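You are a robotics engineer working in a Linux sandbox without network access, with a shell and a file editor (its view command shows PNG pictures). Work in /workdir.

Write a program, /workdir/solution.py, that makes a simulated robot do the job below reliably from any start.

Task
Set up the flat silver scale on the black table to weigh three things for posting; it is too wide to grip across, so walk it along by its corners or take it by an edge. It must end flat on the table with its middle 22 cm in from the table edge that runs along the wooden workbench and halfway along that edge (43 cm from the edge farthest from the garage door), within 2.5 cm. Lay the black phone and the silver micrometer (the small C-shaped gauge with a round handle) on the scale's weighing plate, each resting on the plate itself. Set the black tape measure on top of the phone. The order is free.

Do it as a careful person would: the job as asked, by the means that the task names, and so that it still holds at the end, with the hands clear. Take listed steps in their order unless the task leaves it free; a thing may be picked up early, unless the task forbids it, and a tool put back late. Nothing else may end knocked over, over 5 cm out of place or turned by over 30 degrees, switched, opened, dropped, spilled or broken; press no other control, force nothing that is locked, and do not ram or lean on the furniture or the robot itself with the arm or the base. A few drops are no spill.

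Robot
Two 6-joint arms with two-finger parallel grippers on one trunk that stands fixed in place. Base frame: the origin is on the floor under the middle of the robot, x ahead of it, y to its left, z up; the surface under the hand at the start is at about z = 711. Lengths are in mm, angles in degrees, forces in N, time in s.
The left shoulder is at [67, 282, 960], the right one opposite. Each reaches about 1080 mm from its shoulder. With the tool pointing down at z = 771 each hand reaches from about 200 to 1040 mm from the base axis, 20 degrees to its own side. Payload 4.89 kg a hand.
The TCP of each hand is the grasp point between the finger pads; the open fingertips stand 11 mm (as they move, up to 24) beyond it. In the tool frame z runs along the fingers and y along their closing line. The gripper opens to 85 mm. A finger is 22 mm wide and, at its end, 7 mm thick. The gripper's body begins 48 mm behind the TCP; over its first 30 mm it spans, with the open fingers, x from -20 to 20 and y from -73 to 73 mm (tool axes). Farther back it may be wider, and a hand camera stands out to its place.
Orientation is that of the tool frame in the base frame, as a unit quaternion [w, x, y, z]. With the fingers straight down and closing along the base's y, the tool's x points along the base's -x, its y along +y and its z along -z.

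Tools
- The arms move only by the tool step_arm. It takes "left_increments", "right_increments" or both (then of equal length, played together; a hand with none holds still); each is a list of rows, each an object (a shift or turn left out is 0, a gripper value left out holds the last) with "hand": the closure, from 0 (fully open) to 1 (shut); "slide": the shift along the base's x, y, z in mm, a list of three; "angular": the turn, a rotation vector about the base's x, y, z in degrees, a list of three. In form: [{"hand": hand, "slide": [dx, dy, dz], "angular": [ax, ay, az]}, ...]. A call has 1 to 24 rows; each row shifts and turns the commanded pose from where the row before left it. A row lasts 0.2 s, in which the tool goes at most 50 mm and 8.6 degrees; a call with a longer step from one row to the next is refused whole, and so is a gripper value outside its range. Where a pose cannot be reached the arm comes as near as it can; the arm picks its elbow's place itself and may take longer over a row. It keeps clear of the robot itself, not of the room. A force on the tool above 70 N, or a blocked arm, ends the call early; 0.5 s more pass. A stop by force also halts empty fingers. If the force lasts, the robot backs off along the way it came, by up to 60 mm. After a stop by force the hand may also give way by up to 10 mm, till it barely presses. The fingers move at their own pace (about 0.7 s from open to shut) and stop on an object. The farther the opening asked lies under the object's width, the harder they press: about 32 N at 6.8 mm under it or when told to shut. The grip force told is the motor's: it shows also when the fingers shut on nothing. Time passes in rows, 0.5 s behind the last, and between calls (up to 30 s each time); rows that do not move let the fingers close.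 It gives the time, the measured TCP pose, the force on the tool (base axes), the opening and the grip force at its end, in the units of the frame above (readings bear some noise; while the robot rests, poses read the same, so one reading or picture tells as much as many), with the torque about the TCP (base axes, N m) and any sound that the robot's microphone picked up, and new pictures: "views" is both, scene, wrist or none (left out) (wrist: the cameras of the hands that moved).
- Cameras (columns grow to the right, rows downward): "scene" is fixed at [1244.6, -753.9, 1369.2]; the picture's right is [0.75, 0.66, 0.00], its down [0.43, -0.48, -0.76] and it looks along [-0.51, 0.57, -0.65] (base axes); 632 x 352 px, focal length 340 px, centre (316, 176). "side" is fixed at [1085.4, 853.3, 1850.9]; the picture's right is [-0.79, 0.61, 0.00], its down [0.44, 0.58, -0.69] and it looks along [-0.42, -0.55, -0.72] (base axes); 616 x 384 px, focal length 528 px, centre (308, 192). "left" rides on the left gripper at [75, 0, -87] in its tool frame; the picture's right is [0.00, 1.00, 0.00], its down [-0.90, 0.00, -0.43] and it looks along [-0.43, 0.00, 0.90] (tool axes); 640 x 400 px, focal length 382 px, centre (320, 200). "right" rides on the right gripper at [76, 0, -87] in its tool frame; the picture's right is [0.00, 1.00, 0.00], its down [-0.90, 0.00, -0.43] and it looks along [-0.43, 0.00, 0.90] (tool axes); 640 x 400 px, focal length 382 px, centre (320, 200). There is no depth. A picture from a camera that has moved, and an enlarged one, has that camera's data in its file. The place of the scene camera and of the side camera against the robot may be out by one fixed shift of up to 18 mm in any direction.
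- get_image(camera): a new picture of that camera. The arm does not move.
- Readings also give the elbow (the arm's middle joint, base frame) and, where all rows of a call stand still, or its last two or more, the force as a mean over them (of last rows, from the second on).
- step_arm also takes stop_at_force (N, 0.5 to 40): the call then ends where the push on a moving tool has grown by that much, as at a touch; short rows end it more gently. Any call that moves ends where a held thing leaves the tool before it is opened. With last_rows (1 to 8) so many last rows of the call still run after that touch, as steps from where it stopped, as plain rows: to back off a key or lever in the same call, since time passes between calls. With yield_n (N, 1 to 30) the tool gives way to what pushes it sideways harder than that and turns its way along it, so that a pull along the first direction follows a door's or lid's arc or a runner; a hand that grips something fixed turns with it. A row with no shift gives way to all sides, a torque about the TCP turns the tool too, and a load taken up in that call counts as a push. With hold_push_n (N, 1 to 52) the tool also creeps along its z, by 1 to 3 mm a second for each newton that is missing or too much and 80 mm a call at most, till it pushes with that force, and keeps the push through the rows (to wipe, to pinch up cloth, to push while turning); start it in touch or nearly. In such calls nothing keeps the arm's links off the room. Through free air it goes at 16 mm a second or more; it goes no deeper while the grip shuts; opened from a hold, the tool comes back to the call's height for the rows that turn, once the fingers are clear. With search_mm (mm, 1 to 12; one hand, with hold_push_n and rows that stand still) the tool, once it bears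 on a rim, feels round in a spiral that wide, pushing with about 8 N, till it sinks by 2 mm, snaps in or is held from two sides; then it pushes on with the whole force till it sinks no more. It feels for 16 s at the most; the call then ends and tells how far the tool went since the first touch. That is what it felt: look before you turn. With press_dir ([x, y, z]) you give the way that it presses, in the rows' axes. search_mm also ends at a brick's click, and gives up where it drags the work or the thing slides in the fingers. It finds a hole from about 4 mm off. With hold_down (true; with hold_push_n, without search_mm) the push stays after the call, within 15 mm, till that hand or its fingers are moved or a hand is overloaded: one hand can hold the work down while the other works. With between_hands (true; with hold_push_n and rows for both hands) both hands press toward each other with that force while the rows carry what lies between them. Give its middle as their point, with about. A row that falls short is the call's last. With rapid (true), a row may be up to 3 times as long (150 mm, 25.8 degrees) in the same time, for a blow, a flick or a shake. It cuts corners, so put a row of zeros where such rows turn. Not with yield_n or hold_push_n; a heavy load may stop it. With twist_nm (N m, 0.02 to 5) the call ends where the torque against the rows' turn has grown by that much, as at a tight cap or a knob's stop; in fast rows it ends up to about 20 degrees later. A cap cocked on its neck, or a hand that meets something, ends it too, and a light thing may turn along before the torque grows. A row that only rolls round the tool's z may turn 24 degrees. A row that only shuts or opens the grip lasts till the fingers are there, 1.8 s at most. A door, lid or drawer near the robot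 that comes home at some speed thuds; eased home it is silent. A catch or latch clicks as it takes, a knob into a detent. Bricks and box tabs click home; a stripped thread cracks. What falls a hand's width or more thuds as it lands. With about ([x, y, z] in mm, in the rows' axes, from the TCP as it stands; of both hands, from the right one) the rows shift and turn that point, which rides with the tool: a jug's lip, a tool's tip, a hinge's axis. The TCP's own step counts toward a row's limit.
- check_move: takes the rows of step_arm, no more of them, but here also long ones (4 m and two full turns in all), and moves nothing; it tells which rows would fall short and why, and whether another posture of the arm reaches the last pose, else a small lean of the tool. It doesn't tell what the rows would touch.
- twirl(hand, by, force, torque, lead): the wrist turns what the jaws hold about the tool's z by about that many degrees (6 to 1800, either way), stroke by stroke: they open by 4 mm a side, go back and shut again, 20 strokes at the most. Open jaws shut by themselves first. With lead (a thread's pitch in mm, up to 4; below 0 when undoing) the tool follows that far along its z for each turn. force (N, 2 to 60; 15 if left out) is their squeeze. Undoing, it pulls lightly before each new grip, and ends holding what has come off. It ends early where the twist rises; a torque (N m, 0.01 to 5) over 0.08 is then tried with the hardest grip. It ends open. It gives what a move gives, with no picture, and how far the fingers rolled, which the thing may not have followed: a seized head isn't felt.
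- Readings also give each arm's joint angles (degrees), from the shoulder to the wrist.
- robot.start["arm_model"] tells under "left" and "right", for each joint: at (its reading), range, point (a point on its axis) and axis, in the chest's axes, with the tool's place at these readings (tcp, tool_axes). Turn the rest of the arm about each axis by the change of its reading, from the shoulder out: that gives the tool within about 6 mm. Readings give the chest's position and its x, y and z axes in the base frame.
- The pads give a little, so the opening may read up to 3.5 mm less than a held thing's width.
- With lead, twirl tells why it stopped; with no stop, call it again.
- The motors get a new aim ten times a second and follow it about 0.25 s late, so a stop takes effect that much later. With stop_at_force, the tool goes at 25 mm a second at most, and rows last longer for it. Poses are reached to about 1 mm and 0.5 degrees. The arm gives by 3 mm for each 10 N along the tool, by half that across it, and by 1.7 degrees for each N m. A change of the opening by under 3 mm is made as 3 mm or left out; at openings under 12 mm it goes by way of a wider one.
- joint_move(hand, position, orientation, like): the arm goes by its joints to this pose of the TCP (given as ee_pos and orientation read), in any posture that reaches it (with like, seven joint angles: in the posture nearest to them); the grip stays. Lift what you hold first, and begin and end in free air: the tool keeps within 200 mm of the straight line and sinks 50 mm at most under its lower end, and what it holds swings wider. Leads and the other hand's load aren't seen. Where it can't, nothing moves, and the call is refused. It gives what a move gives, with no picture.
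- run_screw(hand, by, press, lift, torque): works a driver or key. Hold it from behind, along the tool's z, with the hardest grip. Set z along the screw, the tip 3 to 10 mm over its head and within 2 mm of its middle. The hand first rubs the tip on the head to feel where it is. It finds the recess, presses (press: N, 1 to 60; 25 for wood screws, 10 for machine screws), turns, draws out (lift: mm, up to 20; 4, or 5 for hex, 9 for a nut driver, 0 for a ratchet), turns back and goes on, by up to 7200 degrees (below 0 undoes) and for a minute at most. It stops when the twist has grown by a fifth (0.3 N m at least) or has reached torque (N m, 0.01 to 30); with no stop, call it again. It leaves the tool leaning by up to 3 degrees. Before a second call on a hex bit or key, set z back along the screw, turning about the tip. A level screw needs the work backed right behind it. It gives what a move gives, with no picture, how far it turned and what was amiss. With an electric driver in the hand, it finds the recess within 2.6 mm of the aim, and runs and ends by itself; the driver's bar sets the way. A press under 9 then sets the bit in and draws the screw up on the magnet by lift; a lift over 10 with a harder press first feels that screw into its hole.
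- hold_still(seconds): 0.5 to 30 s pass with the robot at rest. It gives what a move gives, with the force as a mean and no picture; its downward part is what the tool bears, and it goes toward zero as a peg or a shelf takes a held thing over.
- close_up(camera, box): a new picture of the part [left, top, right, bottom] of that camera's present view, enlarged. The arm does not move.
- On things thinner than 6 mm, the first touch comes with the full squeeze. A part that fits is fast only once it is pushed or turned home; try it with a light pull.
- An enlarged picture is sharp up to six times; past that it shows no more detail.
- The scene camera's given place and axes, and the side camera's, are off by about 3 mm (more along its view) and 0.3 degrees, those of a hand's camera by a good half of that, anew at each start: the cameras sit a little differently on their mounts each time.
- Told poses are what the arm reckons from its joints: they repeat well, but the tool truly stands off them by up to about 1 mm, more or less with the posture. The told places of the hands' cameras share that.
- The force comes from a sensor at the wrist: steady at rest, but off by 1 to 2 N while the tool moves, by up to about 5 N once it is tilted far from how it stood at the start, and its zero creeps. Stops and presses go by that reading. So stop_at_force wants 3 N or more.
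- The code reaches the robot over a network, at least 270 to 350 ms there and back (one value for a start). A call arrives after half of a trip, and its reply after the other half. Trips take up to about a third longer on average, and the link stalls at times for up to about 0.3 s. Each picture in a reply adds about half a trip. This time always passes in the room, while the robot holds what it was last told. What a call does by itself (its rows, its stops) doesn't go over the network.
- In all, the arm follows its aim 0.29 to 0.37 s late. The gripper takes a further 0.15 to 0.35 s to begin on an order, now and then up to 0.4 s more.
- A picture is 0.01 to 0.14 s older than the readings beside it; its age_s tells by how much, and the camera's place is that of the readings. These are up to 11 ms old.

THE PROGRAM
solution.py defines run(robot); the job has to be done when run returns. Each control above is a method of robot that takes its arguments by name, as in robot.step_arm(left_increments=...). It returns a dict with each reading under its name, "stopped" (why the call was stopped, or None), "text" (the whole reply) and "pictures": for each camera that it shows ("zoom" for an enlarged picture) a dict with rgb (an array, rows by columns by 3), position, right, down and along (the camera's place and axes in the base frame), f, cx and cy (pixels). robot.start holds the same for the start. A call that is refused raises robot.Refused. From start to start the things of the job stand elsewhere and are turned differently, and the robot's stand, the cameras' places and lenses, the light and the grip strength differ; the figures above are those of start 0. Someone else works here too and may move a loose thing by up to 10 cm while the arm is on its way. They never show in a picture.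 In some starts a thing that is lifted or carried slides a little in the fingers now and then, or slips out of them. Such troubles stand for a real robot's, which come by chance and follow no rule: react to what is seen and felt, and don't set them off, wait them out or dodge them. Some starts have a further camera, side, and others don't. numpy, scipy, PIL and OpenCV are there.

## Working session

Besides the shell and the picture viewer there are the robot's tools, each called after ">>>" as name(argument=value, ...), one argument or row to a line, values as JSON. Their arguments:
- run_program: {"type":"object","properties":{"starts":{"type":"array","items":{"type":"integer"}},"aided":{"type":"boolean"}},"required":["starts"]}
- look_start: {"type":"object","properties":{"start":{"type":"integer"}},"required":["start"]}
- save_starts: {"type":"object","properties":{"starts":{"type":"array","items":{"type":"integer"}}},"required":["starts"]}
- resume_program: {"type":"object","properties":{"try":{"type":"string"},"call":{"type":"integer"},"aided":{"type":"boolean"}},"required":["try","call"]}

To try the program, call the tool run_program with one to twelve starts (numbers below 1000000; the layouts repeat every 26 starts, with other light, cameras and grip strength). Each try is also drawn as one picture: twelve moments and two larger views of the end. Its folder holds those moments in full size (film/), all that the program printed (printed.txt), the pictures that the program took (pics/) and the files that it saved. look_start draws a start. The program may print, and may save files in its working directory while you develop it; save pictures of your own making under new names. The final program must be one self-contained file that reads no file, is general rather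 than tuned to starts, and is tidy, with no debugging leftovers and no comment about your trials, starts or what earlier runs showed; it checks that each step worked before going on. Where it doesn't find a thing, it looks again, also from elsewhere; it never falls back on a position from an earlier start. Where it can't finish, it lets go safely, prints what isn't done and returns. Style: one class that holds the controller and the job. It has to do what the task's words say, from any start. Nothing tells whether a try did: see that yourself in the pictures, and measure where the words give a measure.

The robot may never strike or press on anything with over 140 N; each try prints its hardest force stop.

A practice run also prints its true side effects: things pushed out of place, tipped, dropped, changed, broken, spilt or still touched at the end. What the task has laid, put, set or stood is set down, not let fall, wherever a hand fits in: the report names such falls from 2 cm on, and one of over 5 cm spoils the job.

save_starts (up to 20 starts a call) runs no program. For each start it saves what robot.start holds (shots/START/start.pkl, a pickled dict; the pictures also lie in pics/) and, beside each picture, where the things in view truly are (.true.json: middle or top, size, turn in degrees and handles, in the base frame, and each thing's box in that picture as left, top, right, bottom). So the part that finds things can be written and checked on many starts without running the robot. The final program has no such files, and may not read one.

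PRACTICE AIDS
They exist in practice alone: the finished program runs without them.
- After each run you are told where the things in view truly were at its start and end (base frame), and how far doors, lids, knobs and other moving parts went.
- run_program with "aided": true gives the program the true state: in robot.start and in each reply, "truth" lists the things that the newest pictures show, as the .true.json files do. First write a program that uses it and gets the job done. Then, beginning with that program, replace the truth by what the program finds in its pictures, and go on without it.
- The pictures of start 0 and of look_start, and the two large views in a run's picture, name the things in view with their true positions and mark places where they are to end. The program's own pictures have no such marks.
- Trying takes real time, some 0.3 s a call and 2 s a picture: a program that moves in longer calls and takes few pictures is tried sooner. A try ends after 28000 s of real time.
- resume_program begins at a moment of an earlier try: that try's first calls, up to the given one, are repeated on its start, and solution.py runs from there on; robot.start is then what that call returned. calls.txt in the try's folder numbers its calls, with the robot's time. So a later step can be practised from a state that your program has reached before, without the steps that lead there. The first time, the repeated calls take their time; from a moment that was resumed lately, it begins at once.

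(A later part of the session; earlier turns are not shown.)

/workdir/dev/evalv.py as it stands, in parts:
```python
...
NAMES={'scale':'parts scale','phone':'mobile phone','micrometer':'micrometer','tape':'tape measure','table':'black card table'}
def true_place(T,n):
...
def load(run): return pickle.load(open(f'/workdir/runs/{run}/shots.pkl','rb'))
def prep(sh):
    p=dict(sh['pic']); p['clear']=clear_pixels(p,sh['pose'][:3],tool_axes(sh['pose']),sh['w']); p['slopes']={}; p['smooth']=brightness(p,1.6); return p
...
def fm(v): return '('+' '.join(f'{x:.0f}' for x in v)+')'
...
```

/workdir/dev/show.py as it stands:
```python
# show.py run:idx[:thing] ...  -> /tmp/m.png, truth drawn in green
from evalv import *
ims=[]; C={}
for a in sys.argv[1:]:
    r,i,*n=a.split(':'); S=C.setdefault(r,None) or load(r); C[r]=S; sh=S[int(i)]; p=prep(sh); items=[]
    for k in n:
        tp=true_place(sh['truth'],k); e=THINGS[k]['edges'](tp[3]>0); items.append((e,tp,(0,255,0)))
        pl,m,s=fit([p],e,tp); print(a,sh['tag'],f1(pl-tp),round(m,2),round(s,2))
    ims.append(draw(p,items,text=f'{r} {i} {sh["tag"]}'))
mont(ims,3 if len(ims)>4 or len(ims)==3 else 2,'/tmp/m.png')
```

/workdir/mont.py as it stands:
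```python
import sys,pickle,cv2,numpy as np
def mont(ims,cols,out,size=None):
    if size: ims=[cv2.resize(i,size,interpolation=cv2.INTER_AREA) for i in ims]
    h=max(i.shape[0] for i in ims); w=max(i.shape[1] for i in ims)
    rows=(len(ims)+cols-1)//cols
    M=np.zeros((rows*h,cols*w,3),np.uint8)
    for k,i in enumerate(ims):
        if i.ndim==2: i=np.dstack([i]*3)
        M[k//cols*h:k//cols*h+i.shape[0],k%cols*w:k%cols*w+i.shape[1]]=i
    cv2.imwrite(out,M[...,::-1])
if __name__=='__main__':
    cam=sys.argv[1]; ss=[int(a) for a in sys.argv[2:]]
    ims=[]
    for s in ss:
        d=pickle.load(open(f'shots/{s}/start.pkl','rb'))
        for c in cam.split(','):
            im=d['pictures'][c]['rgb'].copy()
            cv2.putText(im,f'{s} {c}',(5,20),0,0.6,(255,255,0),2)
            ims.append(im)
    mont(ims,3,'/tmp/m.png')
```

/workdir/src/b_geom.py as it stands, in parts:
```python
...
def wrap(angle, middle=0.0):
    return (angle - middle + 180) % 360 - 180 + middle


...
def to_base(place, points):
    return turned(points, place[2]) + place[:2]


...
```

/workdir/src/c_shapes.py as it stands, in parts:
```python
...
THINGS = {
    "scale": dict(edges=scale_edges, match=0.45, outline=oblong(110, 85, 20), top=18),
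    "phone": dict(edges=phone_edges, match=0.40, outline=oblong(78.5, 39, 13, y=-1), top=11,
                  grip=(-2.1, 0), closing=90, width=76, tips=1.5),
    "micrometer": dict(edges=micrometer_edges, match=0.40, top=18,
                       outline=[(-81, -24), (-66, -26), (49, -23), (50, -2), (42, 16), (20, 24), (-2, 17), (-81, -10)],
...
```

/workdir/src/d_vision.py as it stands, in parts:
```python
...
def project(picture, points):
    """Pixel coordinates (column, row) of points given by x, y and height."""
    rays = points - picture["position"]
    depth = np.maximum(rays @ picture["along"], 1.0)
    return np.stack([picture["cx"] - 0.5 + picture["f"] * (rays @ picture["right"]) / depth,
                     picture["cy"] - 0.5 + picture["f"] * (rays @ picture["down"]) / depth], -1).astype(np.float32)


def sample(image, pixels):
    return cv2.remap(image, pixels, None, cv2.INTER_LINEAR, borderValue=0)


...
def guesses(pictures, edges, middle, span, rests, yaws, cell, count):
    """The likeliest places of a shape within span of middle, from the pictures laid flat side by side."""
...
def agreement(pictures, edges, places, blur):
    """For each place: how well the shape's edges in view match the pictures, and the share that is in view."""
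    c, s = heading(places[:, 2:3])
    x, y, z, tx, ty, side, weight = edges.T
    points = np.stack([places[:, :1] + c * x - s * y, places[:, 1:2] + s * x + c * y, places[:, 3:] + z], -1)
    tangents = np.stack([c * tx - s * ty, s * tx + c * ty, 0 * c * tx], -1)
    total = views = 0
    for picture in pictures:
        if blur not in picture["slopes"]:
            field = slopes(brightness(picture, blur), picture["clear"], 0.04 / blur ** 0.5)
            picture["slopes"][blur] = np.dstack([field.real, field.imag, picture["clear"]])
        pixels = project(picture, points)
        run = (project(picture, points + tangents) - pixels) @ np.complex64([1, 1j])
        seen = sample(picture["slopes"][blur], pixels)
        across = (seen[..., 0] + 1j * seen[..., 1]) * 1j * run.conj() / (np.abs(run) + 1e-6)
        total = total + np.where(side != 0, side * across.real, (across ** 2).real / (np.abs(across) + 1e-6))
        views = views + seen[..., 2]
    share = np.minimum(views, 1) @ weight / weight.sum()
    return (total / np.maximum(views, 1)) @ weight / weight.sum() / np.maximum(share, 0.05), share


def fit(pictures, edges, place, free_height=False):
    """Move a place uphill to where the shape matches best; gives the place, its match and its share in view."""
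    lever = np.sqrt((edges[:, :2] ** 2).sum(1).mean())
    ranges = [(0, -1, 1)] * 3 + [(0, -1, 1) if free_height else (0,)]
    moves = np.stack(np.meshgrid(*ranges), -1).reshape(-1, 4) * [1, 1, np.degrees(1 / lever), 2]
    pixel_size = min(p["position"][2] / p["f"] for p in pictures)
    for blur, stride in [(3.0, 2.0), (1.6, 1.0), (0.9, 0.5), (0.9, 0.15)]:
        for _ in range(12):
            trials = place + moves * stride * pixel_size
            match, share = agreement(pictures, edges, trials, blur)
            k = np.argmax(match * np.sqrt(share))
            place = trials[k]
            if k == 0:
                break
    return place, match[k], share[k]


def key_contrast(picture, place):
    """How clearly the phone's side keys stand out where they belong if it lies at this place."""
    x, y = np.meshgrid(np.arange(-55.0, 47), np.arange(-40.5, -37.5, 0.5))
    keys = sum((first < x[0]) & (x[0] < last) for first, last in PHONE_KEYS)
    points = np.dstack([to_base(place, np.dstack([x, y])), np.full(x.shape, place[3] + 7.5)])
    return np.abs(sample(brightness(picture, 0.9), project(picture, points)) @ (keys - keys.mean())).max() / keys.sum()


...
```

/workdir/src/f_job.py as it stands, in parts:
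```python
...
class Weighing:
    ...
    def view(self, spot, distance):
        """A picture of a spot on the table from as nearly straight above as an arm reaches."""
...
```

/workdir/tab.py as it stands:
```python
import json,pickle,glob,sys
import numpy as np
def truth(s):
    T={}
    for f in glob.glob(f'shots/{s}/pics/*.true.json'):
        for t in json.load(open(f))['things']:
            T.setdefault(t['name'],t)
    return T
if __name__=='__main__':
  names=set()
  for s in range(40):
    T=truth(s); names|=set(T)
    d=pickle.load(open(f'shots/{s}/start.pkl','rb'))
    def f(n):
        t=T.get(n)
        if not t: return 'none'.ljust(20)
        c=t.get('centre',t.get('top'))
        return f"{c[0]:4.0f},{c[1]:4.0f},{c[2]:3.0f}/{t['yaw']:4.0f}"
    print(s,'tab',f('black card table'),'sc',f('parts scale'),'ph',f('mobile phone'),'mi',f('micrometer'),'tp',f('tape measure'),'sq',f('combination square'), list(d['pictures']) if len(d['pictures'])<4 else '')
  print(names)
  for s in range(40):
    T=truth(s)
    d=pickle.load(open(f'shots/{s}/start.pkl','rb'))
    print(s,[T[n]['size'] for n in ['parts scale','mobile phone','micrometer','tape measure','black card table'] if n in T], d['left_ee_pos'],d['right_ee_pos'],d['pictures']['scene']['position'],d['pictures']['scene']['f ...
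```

View /tmp/m.png

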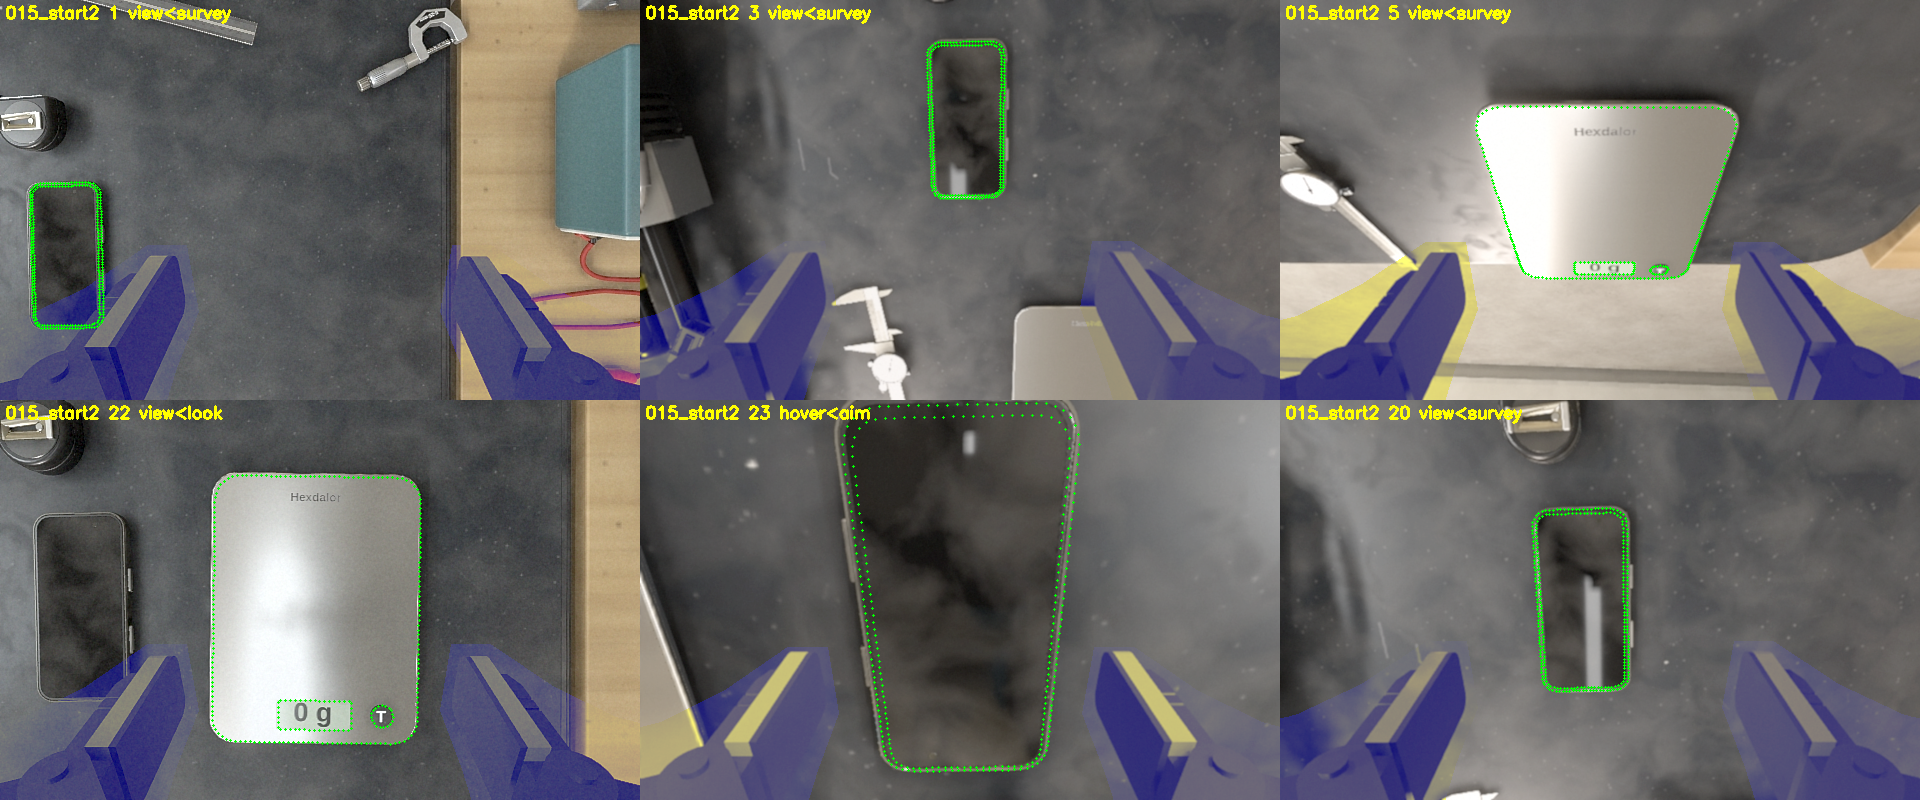

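```bash
cd /workdir/dev; cat > v1.py <<'E'
# true-score distributions for different final blurs / free height
from evalv import *
from multiprocessing import Pool
RUNS=[os.path.basename(d) for d in sorted(glob.glob('/workdir/runs/01[45]_*'))]
def fit2(pictures, edges, place, mm, free):
    lever = np.sqrt((edges[:, :2] ** 2).sum(1).mean())
    ranges = [(0, -1, 1)] * 3 + [(0, -1, 1) if free else (0,)]
    moves = np.stack(np.meshgrid(*ranges), -1).reshape(-1, 4) * [1, 1, np.degrees(1 / lever), 2]
    pixel_size = min(norm(p["position"]-[*place[:2],place[3]]) / p["f"] for p in pictures)
    fine=round(max(0.9,mm/pixel_size),1); h=place[3]
    for blur, stride in [(3.0*fine/.9, 2.0), (1.6*fine/.9, 1.0), (fine, 0.5), (fine, 0.15)]:
        for _ in range(12):
            trials = place + moves * stride * pixel_size*fine/.9
            match, share = agreement(pictures, edges, trials, blur)
            k = np.argmax(match * np.sqrt(share)-(abs(trials[:,3]-h)>5))
            place = trials[k]
            if k == 0: break
    return place, match[k], share[k]
def job(r):
    out=[]
    for i,sh in enumerate(load(r)):
        if sh['tag']=='carried': continue
        p=prep(sh)
        for n in THINGS:
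            tp=true_place(sh['truth'],n)
            if np.isnan(tp[0]) or sh['truth'][NAMES[n]].get('tilt',0)>6: continue
            e=THINGS[n]['edges'](tp[3]>0)
            m,s=agreement([p],e,tp[None],1.6)
            if s[0]<0.7: continue
            res=[]
            for mm,free in [(0,0),(0,1),(.7,0),(.7,1),(1.2,0),(1.2,1)]:
                pl,m,s=fit2([p],e,tp,mm,free); res.append(np.r_[m*s**.5,pl-tp])
            out.append((r,i,sh['tag'],n,tp[3],np.array(res)))
    return out
if __name__=='__main__':
    with Pool(2) as P: R=sum(P.map(job,RUNS),[])
    pickle.dump(R,open('/tmp/v1.pkl','wb'))
    for n in THINGS:
        for tag in ('view','hover','confirm'):
            for up in (0,1):
                X=np.array([x[5] for x in R if x[3]==n and x[2].startswith(tag) and (x[4]>0)==up])
                if len(X): print(n,tag,up,len(X),' | '.join(f'{X[:,k,0].min():.2f} {np.percentile(X[:,k,0],10):.2f} {np.median(X[:,k,0]):.2f} e{np.sqrt((X[:,k,1:3]**2).sum(1).mean()):.1f}' for k in range(6)))
E
time python3 v1.py
```

```text
scale view 0 102 0.39 0.49 0.78 e2.2 | 0.41 0.65 0.82 e2.1 | 0.39 0.49 0.78 e2.2 | 0.41 0.65 0.82 e2.1 | 0.39 0.49 0.73 e2.2 | 0.41 0.62 0.76 e2.1
scale confirm 0 5 0.22 0.26 0.31 e3.2 | 0.42 0.42 0.44 e3.9 | 0.30 0.31 0.31 e3.7 | 0.41 0.42 0.44 e3.8 | 0.32 0.32 0.33 e3.4 | 0.39 0.39 0.41 e3.9
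phone view 0 90 0.48 0.53 0.60 e2.5 | 0.51 0.57 0.66 e2.3 | 0.48 0.53 0.60 e2.5 | 0.51 0.57 0.66 e2.3 | 0.48 0.53 0.61 e2.4 | 0.49 0.56 0.67 e2.4
phone view 1 29 0.54 0.63 0.69 e2.7 | 0.64 0.67 0.75 e2.8 | 0.54 0.63 0.69 e2.7 | 0.64 0.67 0.75 e2.8 | 0.56 0.62 0.66 e2.6 | 0.64 0.66 0.72 e2.6
phone hover 0 25 0.21 0.34 0.48 e2.2 | 0.32 0.43 0.54 e2.1 | 0.25 0.41 0.49 e2.4 | 0.48 0.51 0.55 e2.6 | 0.29 0.36 0.50 e3.1 | 0.31 0.41 0.53 e3.0
phone hover 1 2 0.51 0.54 0.63 e3.1 | 0.73 0.73 0.74 e2.2 | 0.66 0.66 0.66 e2.8 | 0.66 0.67 0.69 e2.8 | 0.58 0.58 0.60 e2.8 | 0.58 0.59 0.62 e3.7
phone confirm 0 1 0.49 0.49 0.49 e2.5 | 0.49 0.49 0.49 e2.4 | 0.47 0.47 0.47 e1.7 | 0.51 0.51 0.51 e1.6 | 0.46 0.46 0.46 e1.5 | 0.50 0.50 0.50 e1.8
phone confirm 1 1 0.34 0.34 0.34 e1.6 | 0.65 0.65 0.65 e2.1 | 0.47 0.47 0.47 e1.5 | 0.59 0.59 0.59 e1.7 | 0.50 0.50 0.50 e1.3 | 0.54 0.54 0.54 e1.6
micrometer view 0 73 0.50 0.61 0.76 e2.0 | 0.51 0.61 0.77 e2.2 | 0.50 0.61 0.76 e2.0 | 0.51 0.61 0.77 e2.2 | 0.50 0.61 0.71 e2.0 | 0.50 0.61 0.72 e2.2
micrometer view 1 20 0.44 0.53 0.65 e1.6 | 0.44 0.56 0.66 e1.4 | 0.44 0.53 0.65 e1.6 | 0.44 0.56 0.66 e1.4 | 0.43 0.52 0.63 e1.6 | 0.44 0.51 0.64 e1.6
micrometer hover 0 23 0.51 0.55 0.64 e2.5 | 0.55 0.58 0.67 e2.3 | 0.54 0.56 0.63 e2.5 | 0.55 0.59 0.64 e2.3 | 0.52 0.54 0.58 e2.5 | 0.53 0.57 0.59 e2.4
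micrometer confirm 0 12 0.40 0.47 0.49 e1.3 | 0.40 0.47 0.54 e1.5 | 0.44 0.48 0.53 e1.1 | 0.44 0.48 0.54 e1.3 | 0.45 0.46 0.52 e1.2 | 0.45 0.48 0.53 e1.4
tape view 0 95 0.38 0.45 0.50 e2.6 | 0.40 0.47 0.53 e2.4 | 0.38 0.45 0.50 e2.6 | 0.40 0.47 0.53 e2.4 | 0.37 0.43 0.48 e2.6 | 0.39 0.45 0.50 e2.4
tape view 1 9 0.43 0.46 0.51 e2.0 | 0.48 0.50 0.54 e1.7 | 0.43 0.46 0.51 e2.0 | 0.48 0.50 0.54 e1.7 | 0.42 0.44 0.48 e2.0 | 0.46 0.47 0.51 e1.9
tape hover 0 17 0.47 0.47 0.54 e2.3 | 0.52 0.54 0.56 e2.7 | 0.47 0.49 0.51 e2.4 | 0.53 0.54 0.56 e2.8 | 0.40 0.45 0.49 e2.5 | 0.46 0.51 0.52 e2.9
tape confirm 0 12 0.34 0.38 0.45 e2.2 | 0.40 0.43 0.49 e2.0 | 0.35 0.38 0.44 e2.5 | 0.40 0.41 0.46 e2.4 | 0.35 0.35 0.42 e2.6 | 0.36 0.37 0.43 e2.3
real	0m34.901s
user	0m58.273s
sys	0m2.143s
```

```bash
cd /workdir; python3 - <<'E'
import re
s=open('src/d_vision.py').read()
old=s[s.index('def fit('):s.index('def key_contrast')]
new='''def fit(pictures, edges, place):
    """Move a place uphill to where the shape matches best; gives the place and its match, less what is out of view.

    The height may give a little meanwhile, as the cameras' own heights are not exact.
    """
    lever = np.sqrt((edges[:, :2] ** 2).sum(1).mean())
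    moves = np.stack(np.meshgrid(*[(0, -1, 1)] * 4), -1).reshape(-1, 4) * [1, 1, np.degrees(1 / lever), 2]
    pixel_size = min(norm(p["position"] - place[[0, 1, 3]]) / p["f"] for p in pictures)
    grain, rests = round(max(0.9, 0.7 / pixel_size), 1), place[3]
    for blur, stride in [(3.3, 2.2), (1.8, 1.1), (1, 0.55), (1, 0.17)]:
        for _ in range(12):
            trials = place + moves * stride * grain * pixel_size
            trials = trials[np.abs(trials[:, 3] - rests) < 6]
            match = agreement(pictures, edges, trials, blur * grain)
            place = trials[match.argmax()]
            if match.argmax() == 0:
                break
    return np.r_[place[:3], rests], match.max()


'''
s=s.replace(old,new)
s=s.replace('''    """For each place: how well the shape's edges in view match the pictures, and the share that is in view."""''','''    """For each place: how well the shape's edges match the pictures, from 0 to about 1."""''')
s=s.replace('''    return (total / np.maximum(views, 1)) @ weight / weight.sum() / np.maximum(share, 0.05), share''','''    return (total / np.maximum(views, 1)) @ weight / weight.sum() / np.sqrt(np.maximum(share, 0.05))''')
open('src/d_vision.py','w').write(s)
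E
cd dev; cat > v2.py <<'E'
# survey: rank of the truth among the guesses
from evalv import *
from multiprocessing import Pool
RUNS=[os.path.basename(d) for d in sorted(glob.glob('/workdir/runs/01[45]_*'))]
def job(r):
    S=load(r); P=[prep(s) for s in S[:5]]; T=S[-1]['truth'].copy()
    for s in S[:12][::-1]: T.update(s['truth'])
    T.update(S[4]['truth']); out=r+'\n'
    tab=true_place(T,'table')
    for n in THINGS:
        tp=true_place(T,n); e=THINGS[n]['edges'](False); t=time.time()
        G=guesses(P,e,tab,450,0,np.arange(0,180 if n=='phone' else 360,6 if n=='tape' else 3),2.0,10); t=time.time()-t
        row=[]
        for g in G:
            ok=norm((g-tp)[:2])<12
            m0=fit(P,e,g)[1]; m1=max(fit([p],e,g)[1] for p in P)
            row.append(f'{"*" if ok else ""}{m0*100:.0f}/{m1*100:.0f}')
        out+=f'  {n[:5]} {t:.1f}s '+' '.join(row)+'\n'
    return out
if __name__=='__main__':
    with Pool(2) as P: print(''.join(P.map(job,RUNS)))
E
time python3 v2.py
```

```text
014_start1
  scale 1.6s *78/81 78/81 *68/73 31/33 37/38 33/43 34/33 30/36 30/37 29/41
  phone 0.8s *55/67 *40/56 *55/67 40/48 29/32 31/27 31/45 31/35 29/30 30/33
  micro 1.3s *70/70 25/24 29/29 28/28 21/21 23/22 23/23 22/23 27/29 28/30
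  tape 0.4s *52/60 24/24 30/30 25/25 21/21 25/25 20/20 *40/43 16/16 14/14
014_start13
  scale 1.4s *75/87 *60/71 32/42 75/87 30/35 29/31 28/28 75/87 28/33 *75/87
  phone 0.6s *58/71 31/33 29/32 32/26 26/27 27/27 28/29 31/33 31/33 28/28
  micro 1.2s *65/81 25/30 24/27 23/23 29/29 21/21 25/30 21/22 22/22 23/23
  tape 0.7s *52/52 26/26 21/21 25/25 20/20 23/23 *26/26 19/19 24/24 23/25
015_start11
  scale 1.5s *46/53 37/40 32/35 *46/53 30/34 31/34 28/33 30/34 27/33 29/31
  phone 0.7s *52/68 37/35 31/27 33/32 29/32 52/58 *35/68 26/28 27/28 30/32
  micro 1.2s *61/79 23/23 23/23 20/20 23/21 22/23 22/23 19/21 17/17 26/26
  tape 0.5s *54/57 26/26 19/19 20/20 21/24 26/26 24/24 24/24 24/24 16/17
015_start12
  scale 1.5s *76/83 62/69 41/46 *76/83 33/39 30/36 41/46 28/28 29/39 31/36
  phone 0.7s *56/68 42/42 *42/51 43/43 43/43 41/41 35/35 40/40 42/51 27/29
  micro 1.4s *68/68 35/32 29/30 *26/26 26/26 23/23 29/30 22/22 *67/67 25/25
  tape 0.6s 30/30 *40/51 28/28 28/28 34/34 34/34 28/28 24/24 30/30 26/23
015_start15
  scale 1.6s 39/39 *41/41 25/23 25/23 22/22 25/23 21/20 29/29 19/27 19/19
  phone 0.8s *61/65 39/39 *36/35 37/37 32/32 28/28 29/29 28/28 28/28 26/27
  micro 1.4s *70/74 30/30 25/28 25/25 *70/74 24/24 *26/28 22/23 23/23 23/23
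  tape 0.7s 25/25 29/29 29/29 19/19 24/24 27/27 22/22 18/18 28/28 28/28
015_start2
  scale 1.6s *68/72 35/36 34/35 69/71 30/31 30/29 56/58 26/27 29/44 22/21
  phone 0.8s 36/36 33/35 36/36 29/25 *57/64 31/36 28/28 28/26 27/26 30/29
  micro 1.3s *73/73 32/32 30/36 26/30 25/26 24/24 25/28 25/27 27/31 24/24
  tape 0.5s *44/47 28/28 29/29 26/29 24/26 28/28 21/21 28/28 24/24 31/31
015_start21
  scale 1.6s *70/71 *70/69 31/42 61/63 31/35 32/40 31/42 29/31 28/38 26/32
  phone 0.8s *45/67 32/30 29/30 30/29 29/29 30/25 32/32 27/26 27/26 *35/47
  micro 1.4s *58/73 27/38 29/36 28/28 18/18 24/28 *26/51 28/38 22/22 25/25
  tape 0.6s 27/27 *41/54 23/24 28/33 23/26 20/20 28/28 19/19 20/20 13/13
015_start3
  scale 1.6s *56/65 29/35 29/32 26/29 26/39 *50/57 50/57 29/32 25/30 23/37
  phone 0.8s *56/63 38/38 33/33 34/34 41/47 34/34 32/33 32/35 32/33 *35/37
  micro 1.3s *74/74 27/28 74/74 30/30 28/29 29/37 28/35 23/28 26/33 *25/25
  tape 0.5s *52/52 27/27 23/23 28/28 27/24 18/18 21/21 26/26 27/27 25/25
015_start7
  scale 1.3s *60/77 *52/66 52/66 36/41 34/41 30/36 33/38 25/28 26/38 25/30
  phone 0.6s *50/69 *36/54 30/38 28/28 *50/62 31/44 28/27 27/27 34/34 26/26
  micro 1.1s *60/62 31/34 30/30 26/26 *60/62 26/28 30/30 24/28 25/26 21/26
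  tape 0.5s 27/27 *39/47 27/27 28/32 21/21 28/32 30/30 27/27 23/23 18/18
015_start8
  scale 1.2s *68/67 41/52 37/42 30/37 *60/66 27/37 68/67 31/43 37/42 29/38
  phone 0.7s *55/67 *55/54 40/45 41/57 32/28 31/35 31/27 31/25 40/45 31/37
  micro 1.3s *48/68 31/31 25/29 25/25 22/22 24/27 28/37 19/19 24/26 25/25
  tape 0.5s *48/49 28/28 26/26 23/23 26/28 31/31 23/23 21/21 23/23 24/24

real	0m47.890s
user	1m18.908s
sys	0m1.438s
```

```bash
cd /workdir/dev; sed -i 's/pl,m,s=fit(\[p\],e,tp); print(a,sh\[.tag.\],f1(pl-tp),round(m,2),round(s,2))/pl,m=fit([p],e,tp); print(a,sh["tag"],f1(pl-tp),round(m,2))/' show.py; python3 show.py 015_start15:0 015_start15:1 015_start15:2 015_start15:3 015_start15:4 015_start15:5:scale; grep -v MOVED ../runs/015_start15/log.txt | head -20
```

```text
015_start15:5:scale view<survey (-1.3 -2.4 0.2 0.0) 0.47
[0] survey
  [33] #5 survey scale ok 0.46 (1066 290 0 0) err (-1.0 -2.5 0.1 0.0) 
  [39] #6 survey phone ok 0.60 (785 -20 204 0) err (-0.6 0.3 -0.9 0.0) 
  [44] #7 survey micrometer ok 0.76 (470 294 170 0) err (-0.9 -3.2 -0.3 0.0) 
  [49] #8 survey tape MISS 0.21 (487 -125 338 0) err (-84.7 -116.6 16.5 0.0) BAD
  [54] #9 survey tape MISS 0.23 (935 -395 175 0) err (362.6 -386.8 -145.7 0.0) BAD
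  [59] #10 survey tape MISS 0.24 (936 -396 178 0) err (363.6 -387.9 -143.3 0.0) BAD
  [105] #19 survey tape ok 0.52 (573 -7 318 0) err (0.6 1.1 -2.6 0.0) 
[107] drag left (955 260 32 -90 35 0) way (-351 -101)
  #20 confirm fails, truly off by 3
   fingers 29.7->12.0 (-0.5 0.3 0.1) (-3.3 0.0 1.9)
   fingers 11.7->29.7 (4.3 3.6 4.7) (0.1 0.2 0.3)
  [124] #21 look scale ok 0.82 (721 192 1 0) err (-1.0 -3.0 -0.2 0.0) 
[124] transfer phone (785 -20 204 0) -> (703 159 1 18)
   plan right 24 turn -23
  [132] #22 hover phone ok 0.49 (786 -20 205 0) err (1.0 0.1 0.2 0.0) 
  [135] #23 hover phone ok 0.40 (785 -19 205 0) err (-0.4 1.1 0.4 0.0) 
   fingers 85.2->76.8 (0.2 -0.4 1.1) (0.5 0.3 0.3)
  [154] #26 look scale ok 0.77 (721 192 1 0) err (-1.1 -3.3 -0.2 0.0) 
  [154] #26 look phone ok 0.69 (701 156 181 18) err (-0.8 -2.9 0.1 0.0) 
```

View /tmp/m.png

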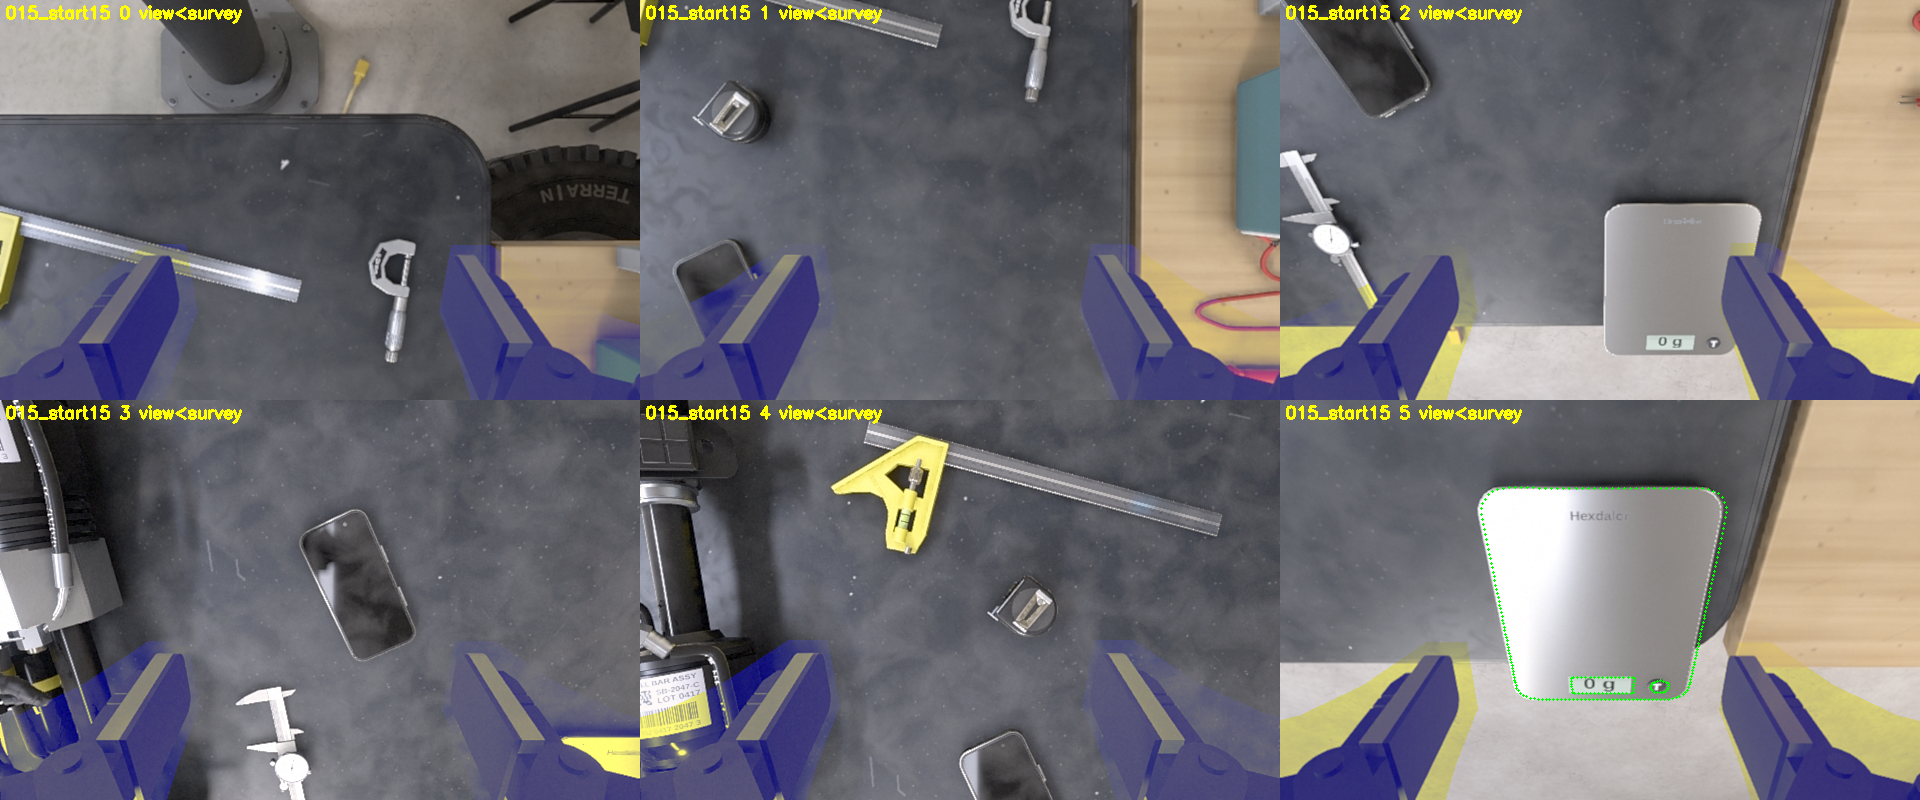

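```bash
cd /workdir/dev; cat > v3.py <<'E'
# per picture: best true and best false candidates
from evalv import *
from multiprocessing import Pool
RUNS=[os.path.basename(d) for a in sys.argv[2:] for d in sorted(glob.glob(f'/workdir/runs/{a}_*'))]
WHICH=sys.argv[1].split(',')
if os.environ.get('PATCH'): exec(open(os.environ['PATCH']).read())
def job(r):
    out=[]; S=load(r)
    for i,sh in enumerate(S):
        if not sh['tag'].startswith(('view','hover')): continue
        p=prep(sh); mid=(p['position']-p['along']*p['position'][2]/p['along'][2])[:2]; span=0.75*p['position'][2]
        for n in WHICH:
            tp=true_place(sh['truth'],n)
            if not np.isnan(tp[0]) and sh['truth'][NAMES[n]].get('tilt',0)>6: continue
            h=0 if np.isnan(tp[0]) else tp[3]
            e=THINGS[n]['edges'](h>0)
            share=0 if np.isnan(tp[0]) else sample(p['clear'],project(p,np.c_[to_base(tp,e[:,:2]),h+e[:,2]])[None]).mean()
            C=[]
            for g in guesses([p],e,mid,span,h,np.arange(0,180 if n=='phone' else 360,6 if n=='tape' else 3),2.0,4):
                C+=[fit([p],e,g+[0,0,f,0]) for f in ((0,180) if n=='scale' else (0,))]
            tab=true_place(S[4]['truth'],'table')
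            C=[c for c in C if np.abs(c[0][:2]-tab[:2]).max()<430]
            good=lambda c: norm((c[0]-tp)[:2])<9 and abs(wrap((c[0]-tp)[2]*(2 if n=='phone' else 1)))<10
            out.append((r,i,sh['tag'],n,h,share,max([c[1] for c in C if good(c)],default=0),max([(c[1],list(c[0]-tp)) for c in C if not good(c)],default=(0,[]))))
    return out
if __name__=='__main__':
    with Pool(2) as P: R=sum(P.map(job,RUNS,1),[])
    pickle.dump(R,open('/tmp/v3.pkl','wb'))
    for n in WHICH:
        X=[x for x in R if x[3]==n]
        T=sorted((x for x in X if x[5]>0.8),key=lambda x:x[6])
        print(n,len(T),'median',round(T[len(T)//2][6],2),'worst true:',' '.join(f'{x[0][2:]}:{x[1]}={x[6]:.2f}({x[7][0]:.2f})' for x in T[:7]))
        F=sorted((x for x in X if x[7][0]>x[6]),key=lambda x:-x[7][0])
        print('   winning false:',' '.join(f'{x[0][2:]}:{x[1]}={x[7][0]:.2f}[sh {x[5]:.1f} {fm(x[7][1][:3])}]' for x in F[:8]))
E
time python3 v3.py scale,phone,micrometer,tape 014 015
```

```text
scale 98 median 0.82 worst true: 5_start15:2=0.41(0.39) 5_start3:5=0.47(0.37) 5_start15:5=0.47(0.35) 5_start15:13=0.47(0.37) 5_start7:17=0.49(0.41) 5_start2:5=0.49(0.39) 5_start2:14=0.53(0.42)
   winning false: 4_start13:78=0.43[sh 0.0 (-444 -302 255)] 4_start13:8=0.43[sh 0.0 (-442 -302 255)] 5_start3:8=0.43[sh 0.0 (-681 0 435)] 4_start1:46=0.43[sh 0.0 (-599 29 255)] 4_start13:98=0.43[sh 0.0 (-442 -298 255)] 4_start13:58=0.42[sh 0.0 (-442 -295 255)] 4_start13:68=0.42[sh 0.0 (-442 -298 255)] 4_start13:38=0.42[sh 0.0 (-443 -296 255)]
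phone 138 median 0.68 worst true: 4_start1:9=0.47(0.32) 4_start1:53=0.48(0.33) 5_start7:10=0.51(0.37) 5_start15:23=0.51(0.35) 5_start12:13=0.52(0.00) 5_start7:8=0.54(0.39) 5_start11:16=0.54(0.38)
   winning false: 5_start11:15=0.47[sh 0.4 (-4 -9 1)] 5_start7:5=0.45[sh 0.0 (378 124 -13)] 5_start15:14=0.44[sh 0.4 (307 155 246)] 5_start2:41=0.43[sh 0.3 (-1 10 -179)] 5_start2:16=0.41[sh 0.0 (-262 -28 255)] 5_start8:21=0.41[sh 0.6 (-198 -123 78)] 5_start7:17=0.40[sh 0.0 (381 371 30)] 5_start21:8=0.40[sh 0.3 (-374 131 112)]
micrometer 112 median 0.7 worst true: 4_start1:62=0.51(0.24) 5_start21:24=0.54(0.26) 4_start1:59=0.55(0.22) 5_start7:25=0.56(0.21) 5_start12:18=0.58(0.23) 4_start13:114=0.59(0.24) 5_start15:31=0.59(0.27)
   winning false: 5_start12:2=0.38[sh 0.0 (708 -369 -149)] 4_start13:58=0.35[sh 0.0 (-101 -403 -9)] 5_start3:5=0.34[sh 0.0 (780 -318 -87)] 5_start15:4=0.33[sh 0.0 (-39 -422 -10)] 4_start1:13=0.33[sh 0.0 (391 -294 305)] 5_start15:18=0.33[sh 0.0 (404 -603 24)] 5_start15:14=0.33[sh 0.0 (653 -349 -159)] 4_start1:23=0.32[sh 0.0 (393 -294 305)]
tape 116 median 0.54 worst true: 5_start2:18=0.00(0.41) 4_start13:8=0.39(0.27) 5_start7:4=0.40(0.32) 5_start2:4=0.40(0.28) 5_start12:1=0.41(0.24) 4_start13:28=0.43(0.28) 5_start3:25=0.44(0.24)
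   winning false: 5_start2:18=0.41[sh 0.8 (-2 -2 177)] 5_start12:0=0.34[sh 0.0 (-320 386 253)] 5_start2:3=0.33[sh 0.0 (186 17 264)] 5_start21:0=0.33[sh 0.0 (-80 319 -32)] 5_start8:0=0.32[sh 0.0 (-110 383 -21)] 5_start11:0=0.31[sh 0.2 (-22 335 -7)] 4_start13:101=0.31[sh 0.0 (100 175 296)] 5_start15:10=0.30[sh 0.0 (140 -395 44)]
real	5m2.988s
user	9m30.548s
sys	0m8.934s
```

```bash
cd /workdir; for d in runs/01[4567]_*; do grep -B3 -A2 "left the tool; the" $d/log.txt | grep -E "MOVED|STOP" | cut -c1-125 | sed "s|^|$(basename $d) |"; done | head -60
```

```text
014_start1   [62] MOVED phone (675 -45 -14 0)->(675 -44 -15 40) tilt 1 hand 56 w 85/77 in ['transfer', 'transfer', 'move']
014_start1   [63] STOP stopped in row 6 (right hand): the held thing left the tool; the commanded pose is now the
014_start1   [63] MOVED phone (675 -44 -15 40)->(674 -89 -14 0) tilt 0 hand 107 w 85/66 in ['transfer', 'transfer', 'move']
015_start11   [73] MOVED micrometer (464 195 80 0)->(463 195 80 40) tilt 2 hand 64 w 60/85 in ['transfer', 'transfer', 'move']
015_start11   [74] STOP stopped in row 7 (left hand): the held thing left the tool; the commanded pose is now the 
015_start11   [74] MOVED micrometer (463 195 80 40)->(407 248 91 0) tilt 2 hand 134 w 49/85 in ['transfer', 'transfer', 'move']
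015_start11   [129] MOVED phone (650 -86 56 0)->(648 -86 56 41) tilt 0 hand 56 w 85/77 in ['transfer', 'transfer', 'move']
015_start11   [130] STOP stopped in row 16 (right hand): the held thing left the tool; the commanded pose is now th
015_start11   [130] MOVED phone (648 -86 56 41)->(607 84 163 18) tilt 0 hand 204 w 85/66 in ['transfer', 'transfer', 'move']
015_start2   [180] STOP stopped in row 5 (left hand): the held thing left the tool; the commanded pose is now the 
015_start2   [180] MOVED micrometer (488 326 117 0)->(486 332 123 0) tilt 2 hand 64 w 49/85 in ['transfer', 'transfer', 'move']
015_start2   [234] MOVED tape (580 -80 -86 0)->(580 -81 -89 25) tilt 1 hand 69 w 85/56 in ['transfer', 'transfer', 'move']
015_start2   [235] STOP stopped in row 9 (right hand): the held thing left the tool; the commanded pose is now the
015_start2   [235] MOVED tape (580 -81 -89 25)->(632 3 -90 0) tilt 0 hand 155 w 85/45 in ['transfer', 'transfer', 'move']
015_start3   [101] MOVED phone (747 -130 22 0)->(747 -128 21 8) tilt 2 hand 56 w 85/77 in ['transfer', 'transfer', 'move']
015_start3   [102] STOP stopped in row 1 (right hand): the held thing left the tool; the commanded pose is now the
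015_start3   [102] MOVED phone (747 -128 21 8)->(746 -127 21 0) tilt 0 hand 47 w 85/66 in ['transfer', 'transfer', 'move']
015_start3   [126] STOP stopped in row 5 (right hand): the held thing left the tool; the commanded pose is now the
015_start7   [66] MOVED phone (661 -209 148 40)->(663 -211 148 2) tilt 1 hand 22 w 85/77 in ['transfer', 'feel', 'move']
015_start7   [83] STOP stopped in row 2 (left hand): the held thing left the tool; the commanded pose is now the 
015_start7   [83] MOVED scale (936 54 0 0)->(944 48 -1 0) tilt 0 hand 141 w 0/85 in ['drag', 'set_opening', 'set_opening']
015_start8   [127] MOVED micrometer (449 219 93 0)->(448 218 92 41) tilt 2 hand 64 w 59/85 in ['transfer', 'transfer', 'move']
015_start8   [128] STOP stopped in row 8 (left hand): the held thing left the tool; the commanded pose is now the 
015_start8   [128] MOVED micrometer (448 218 92 41)->(538 208 133 0) tilt 2 hand 135 w 49/85 in ['transfer', 'transfer', 'move']
015_start8   [183] MOVED tape (556 -144 115 0)->(556 -144 115 43) tilt 1 hand 70 w 85/56 in ['transfer', 'transfer', 'move']
015_start8   [184] STOP stopped in row 9 (right hand): the held thing left the tool; the commanded pose is now the
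015_start8   [184] MOVED tape (556 -144 115 43)->(601 -61 113 0) tilt 0 hand 159 w 85/45 in ['transfer', 'transfer', 'move']
```

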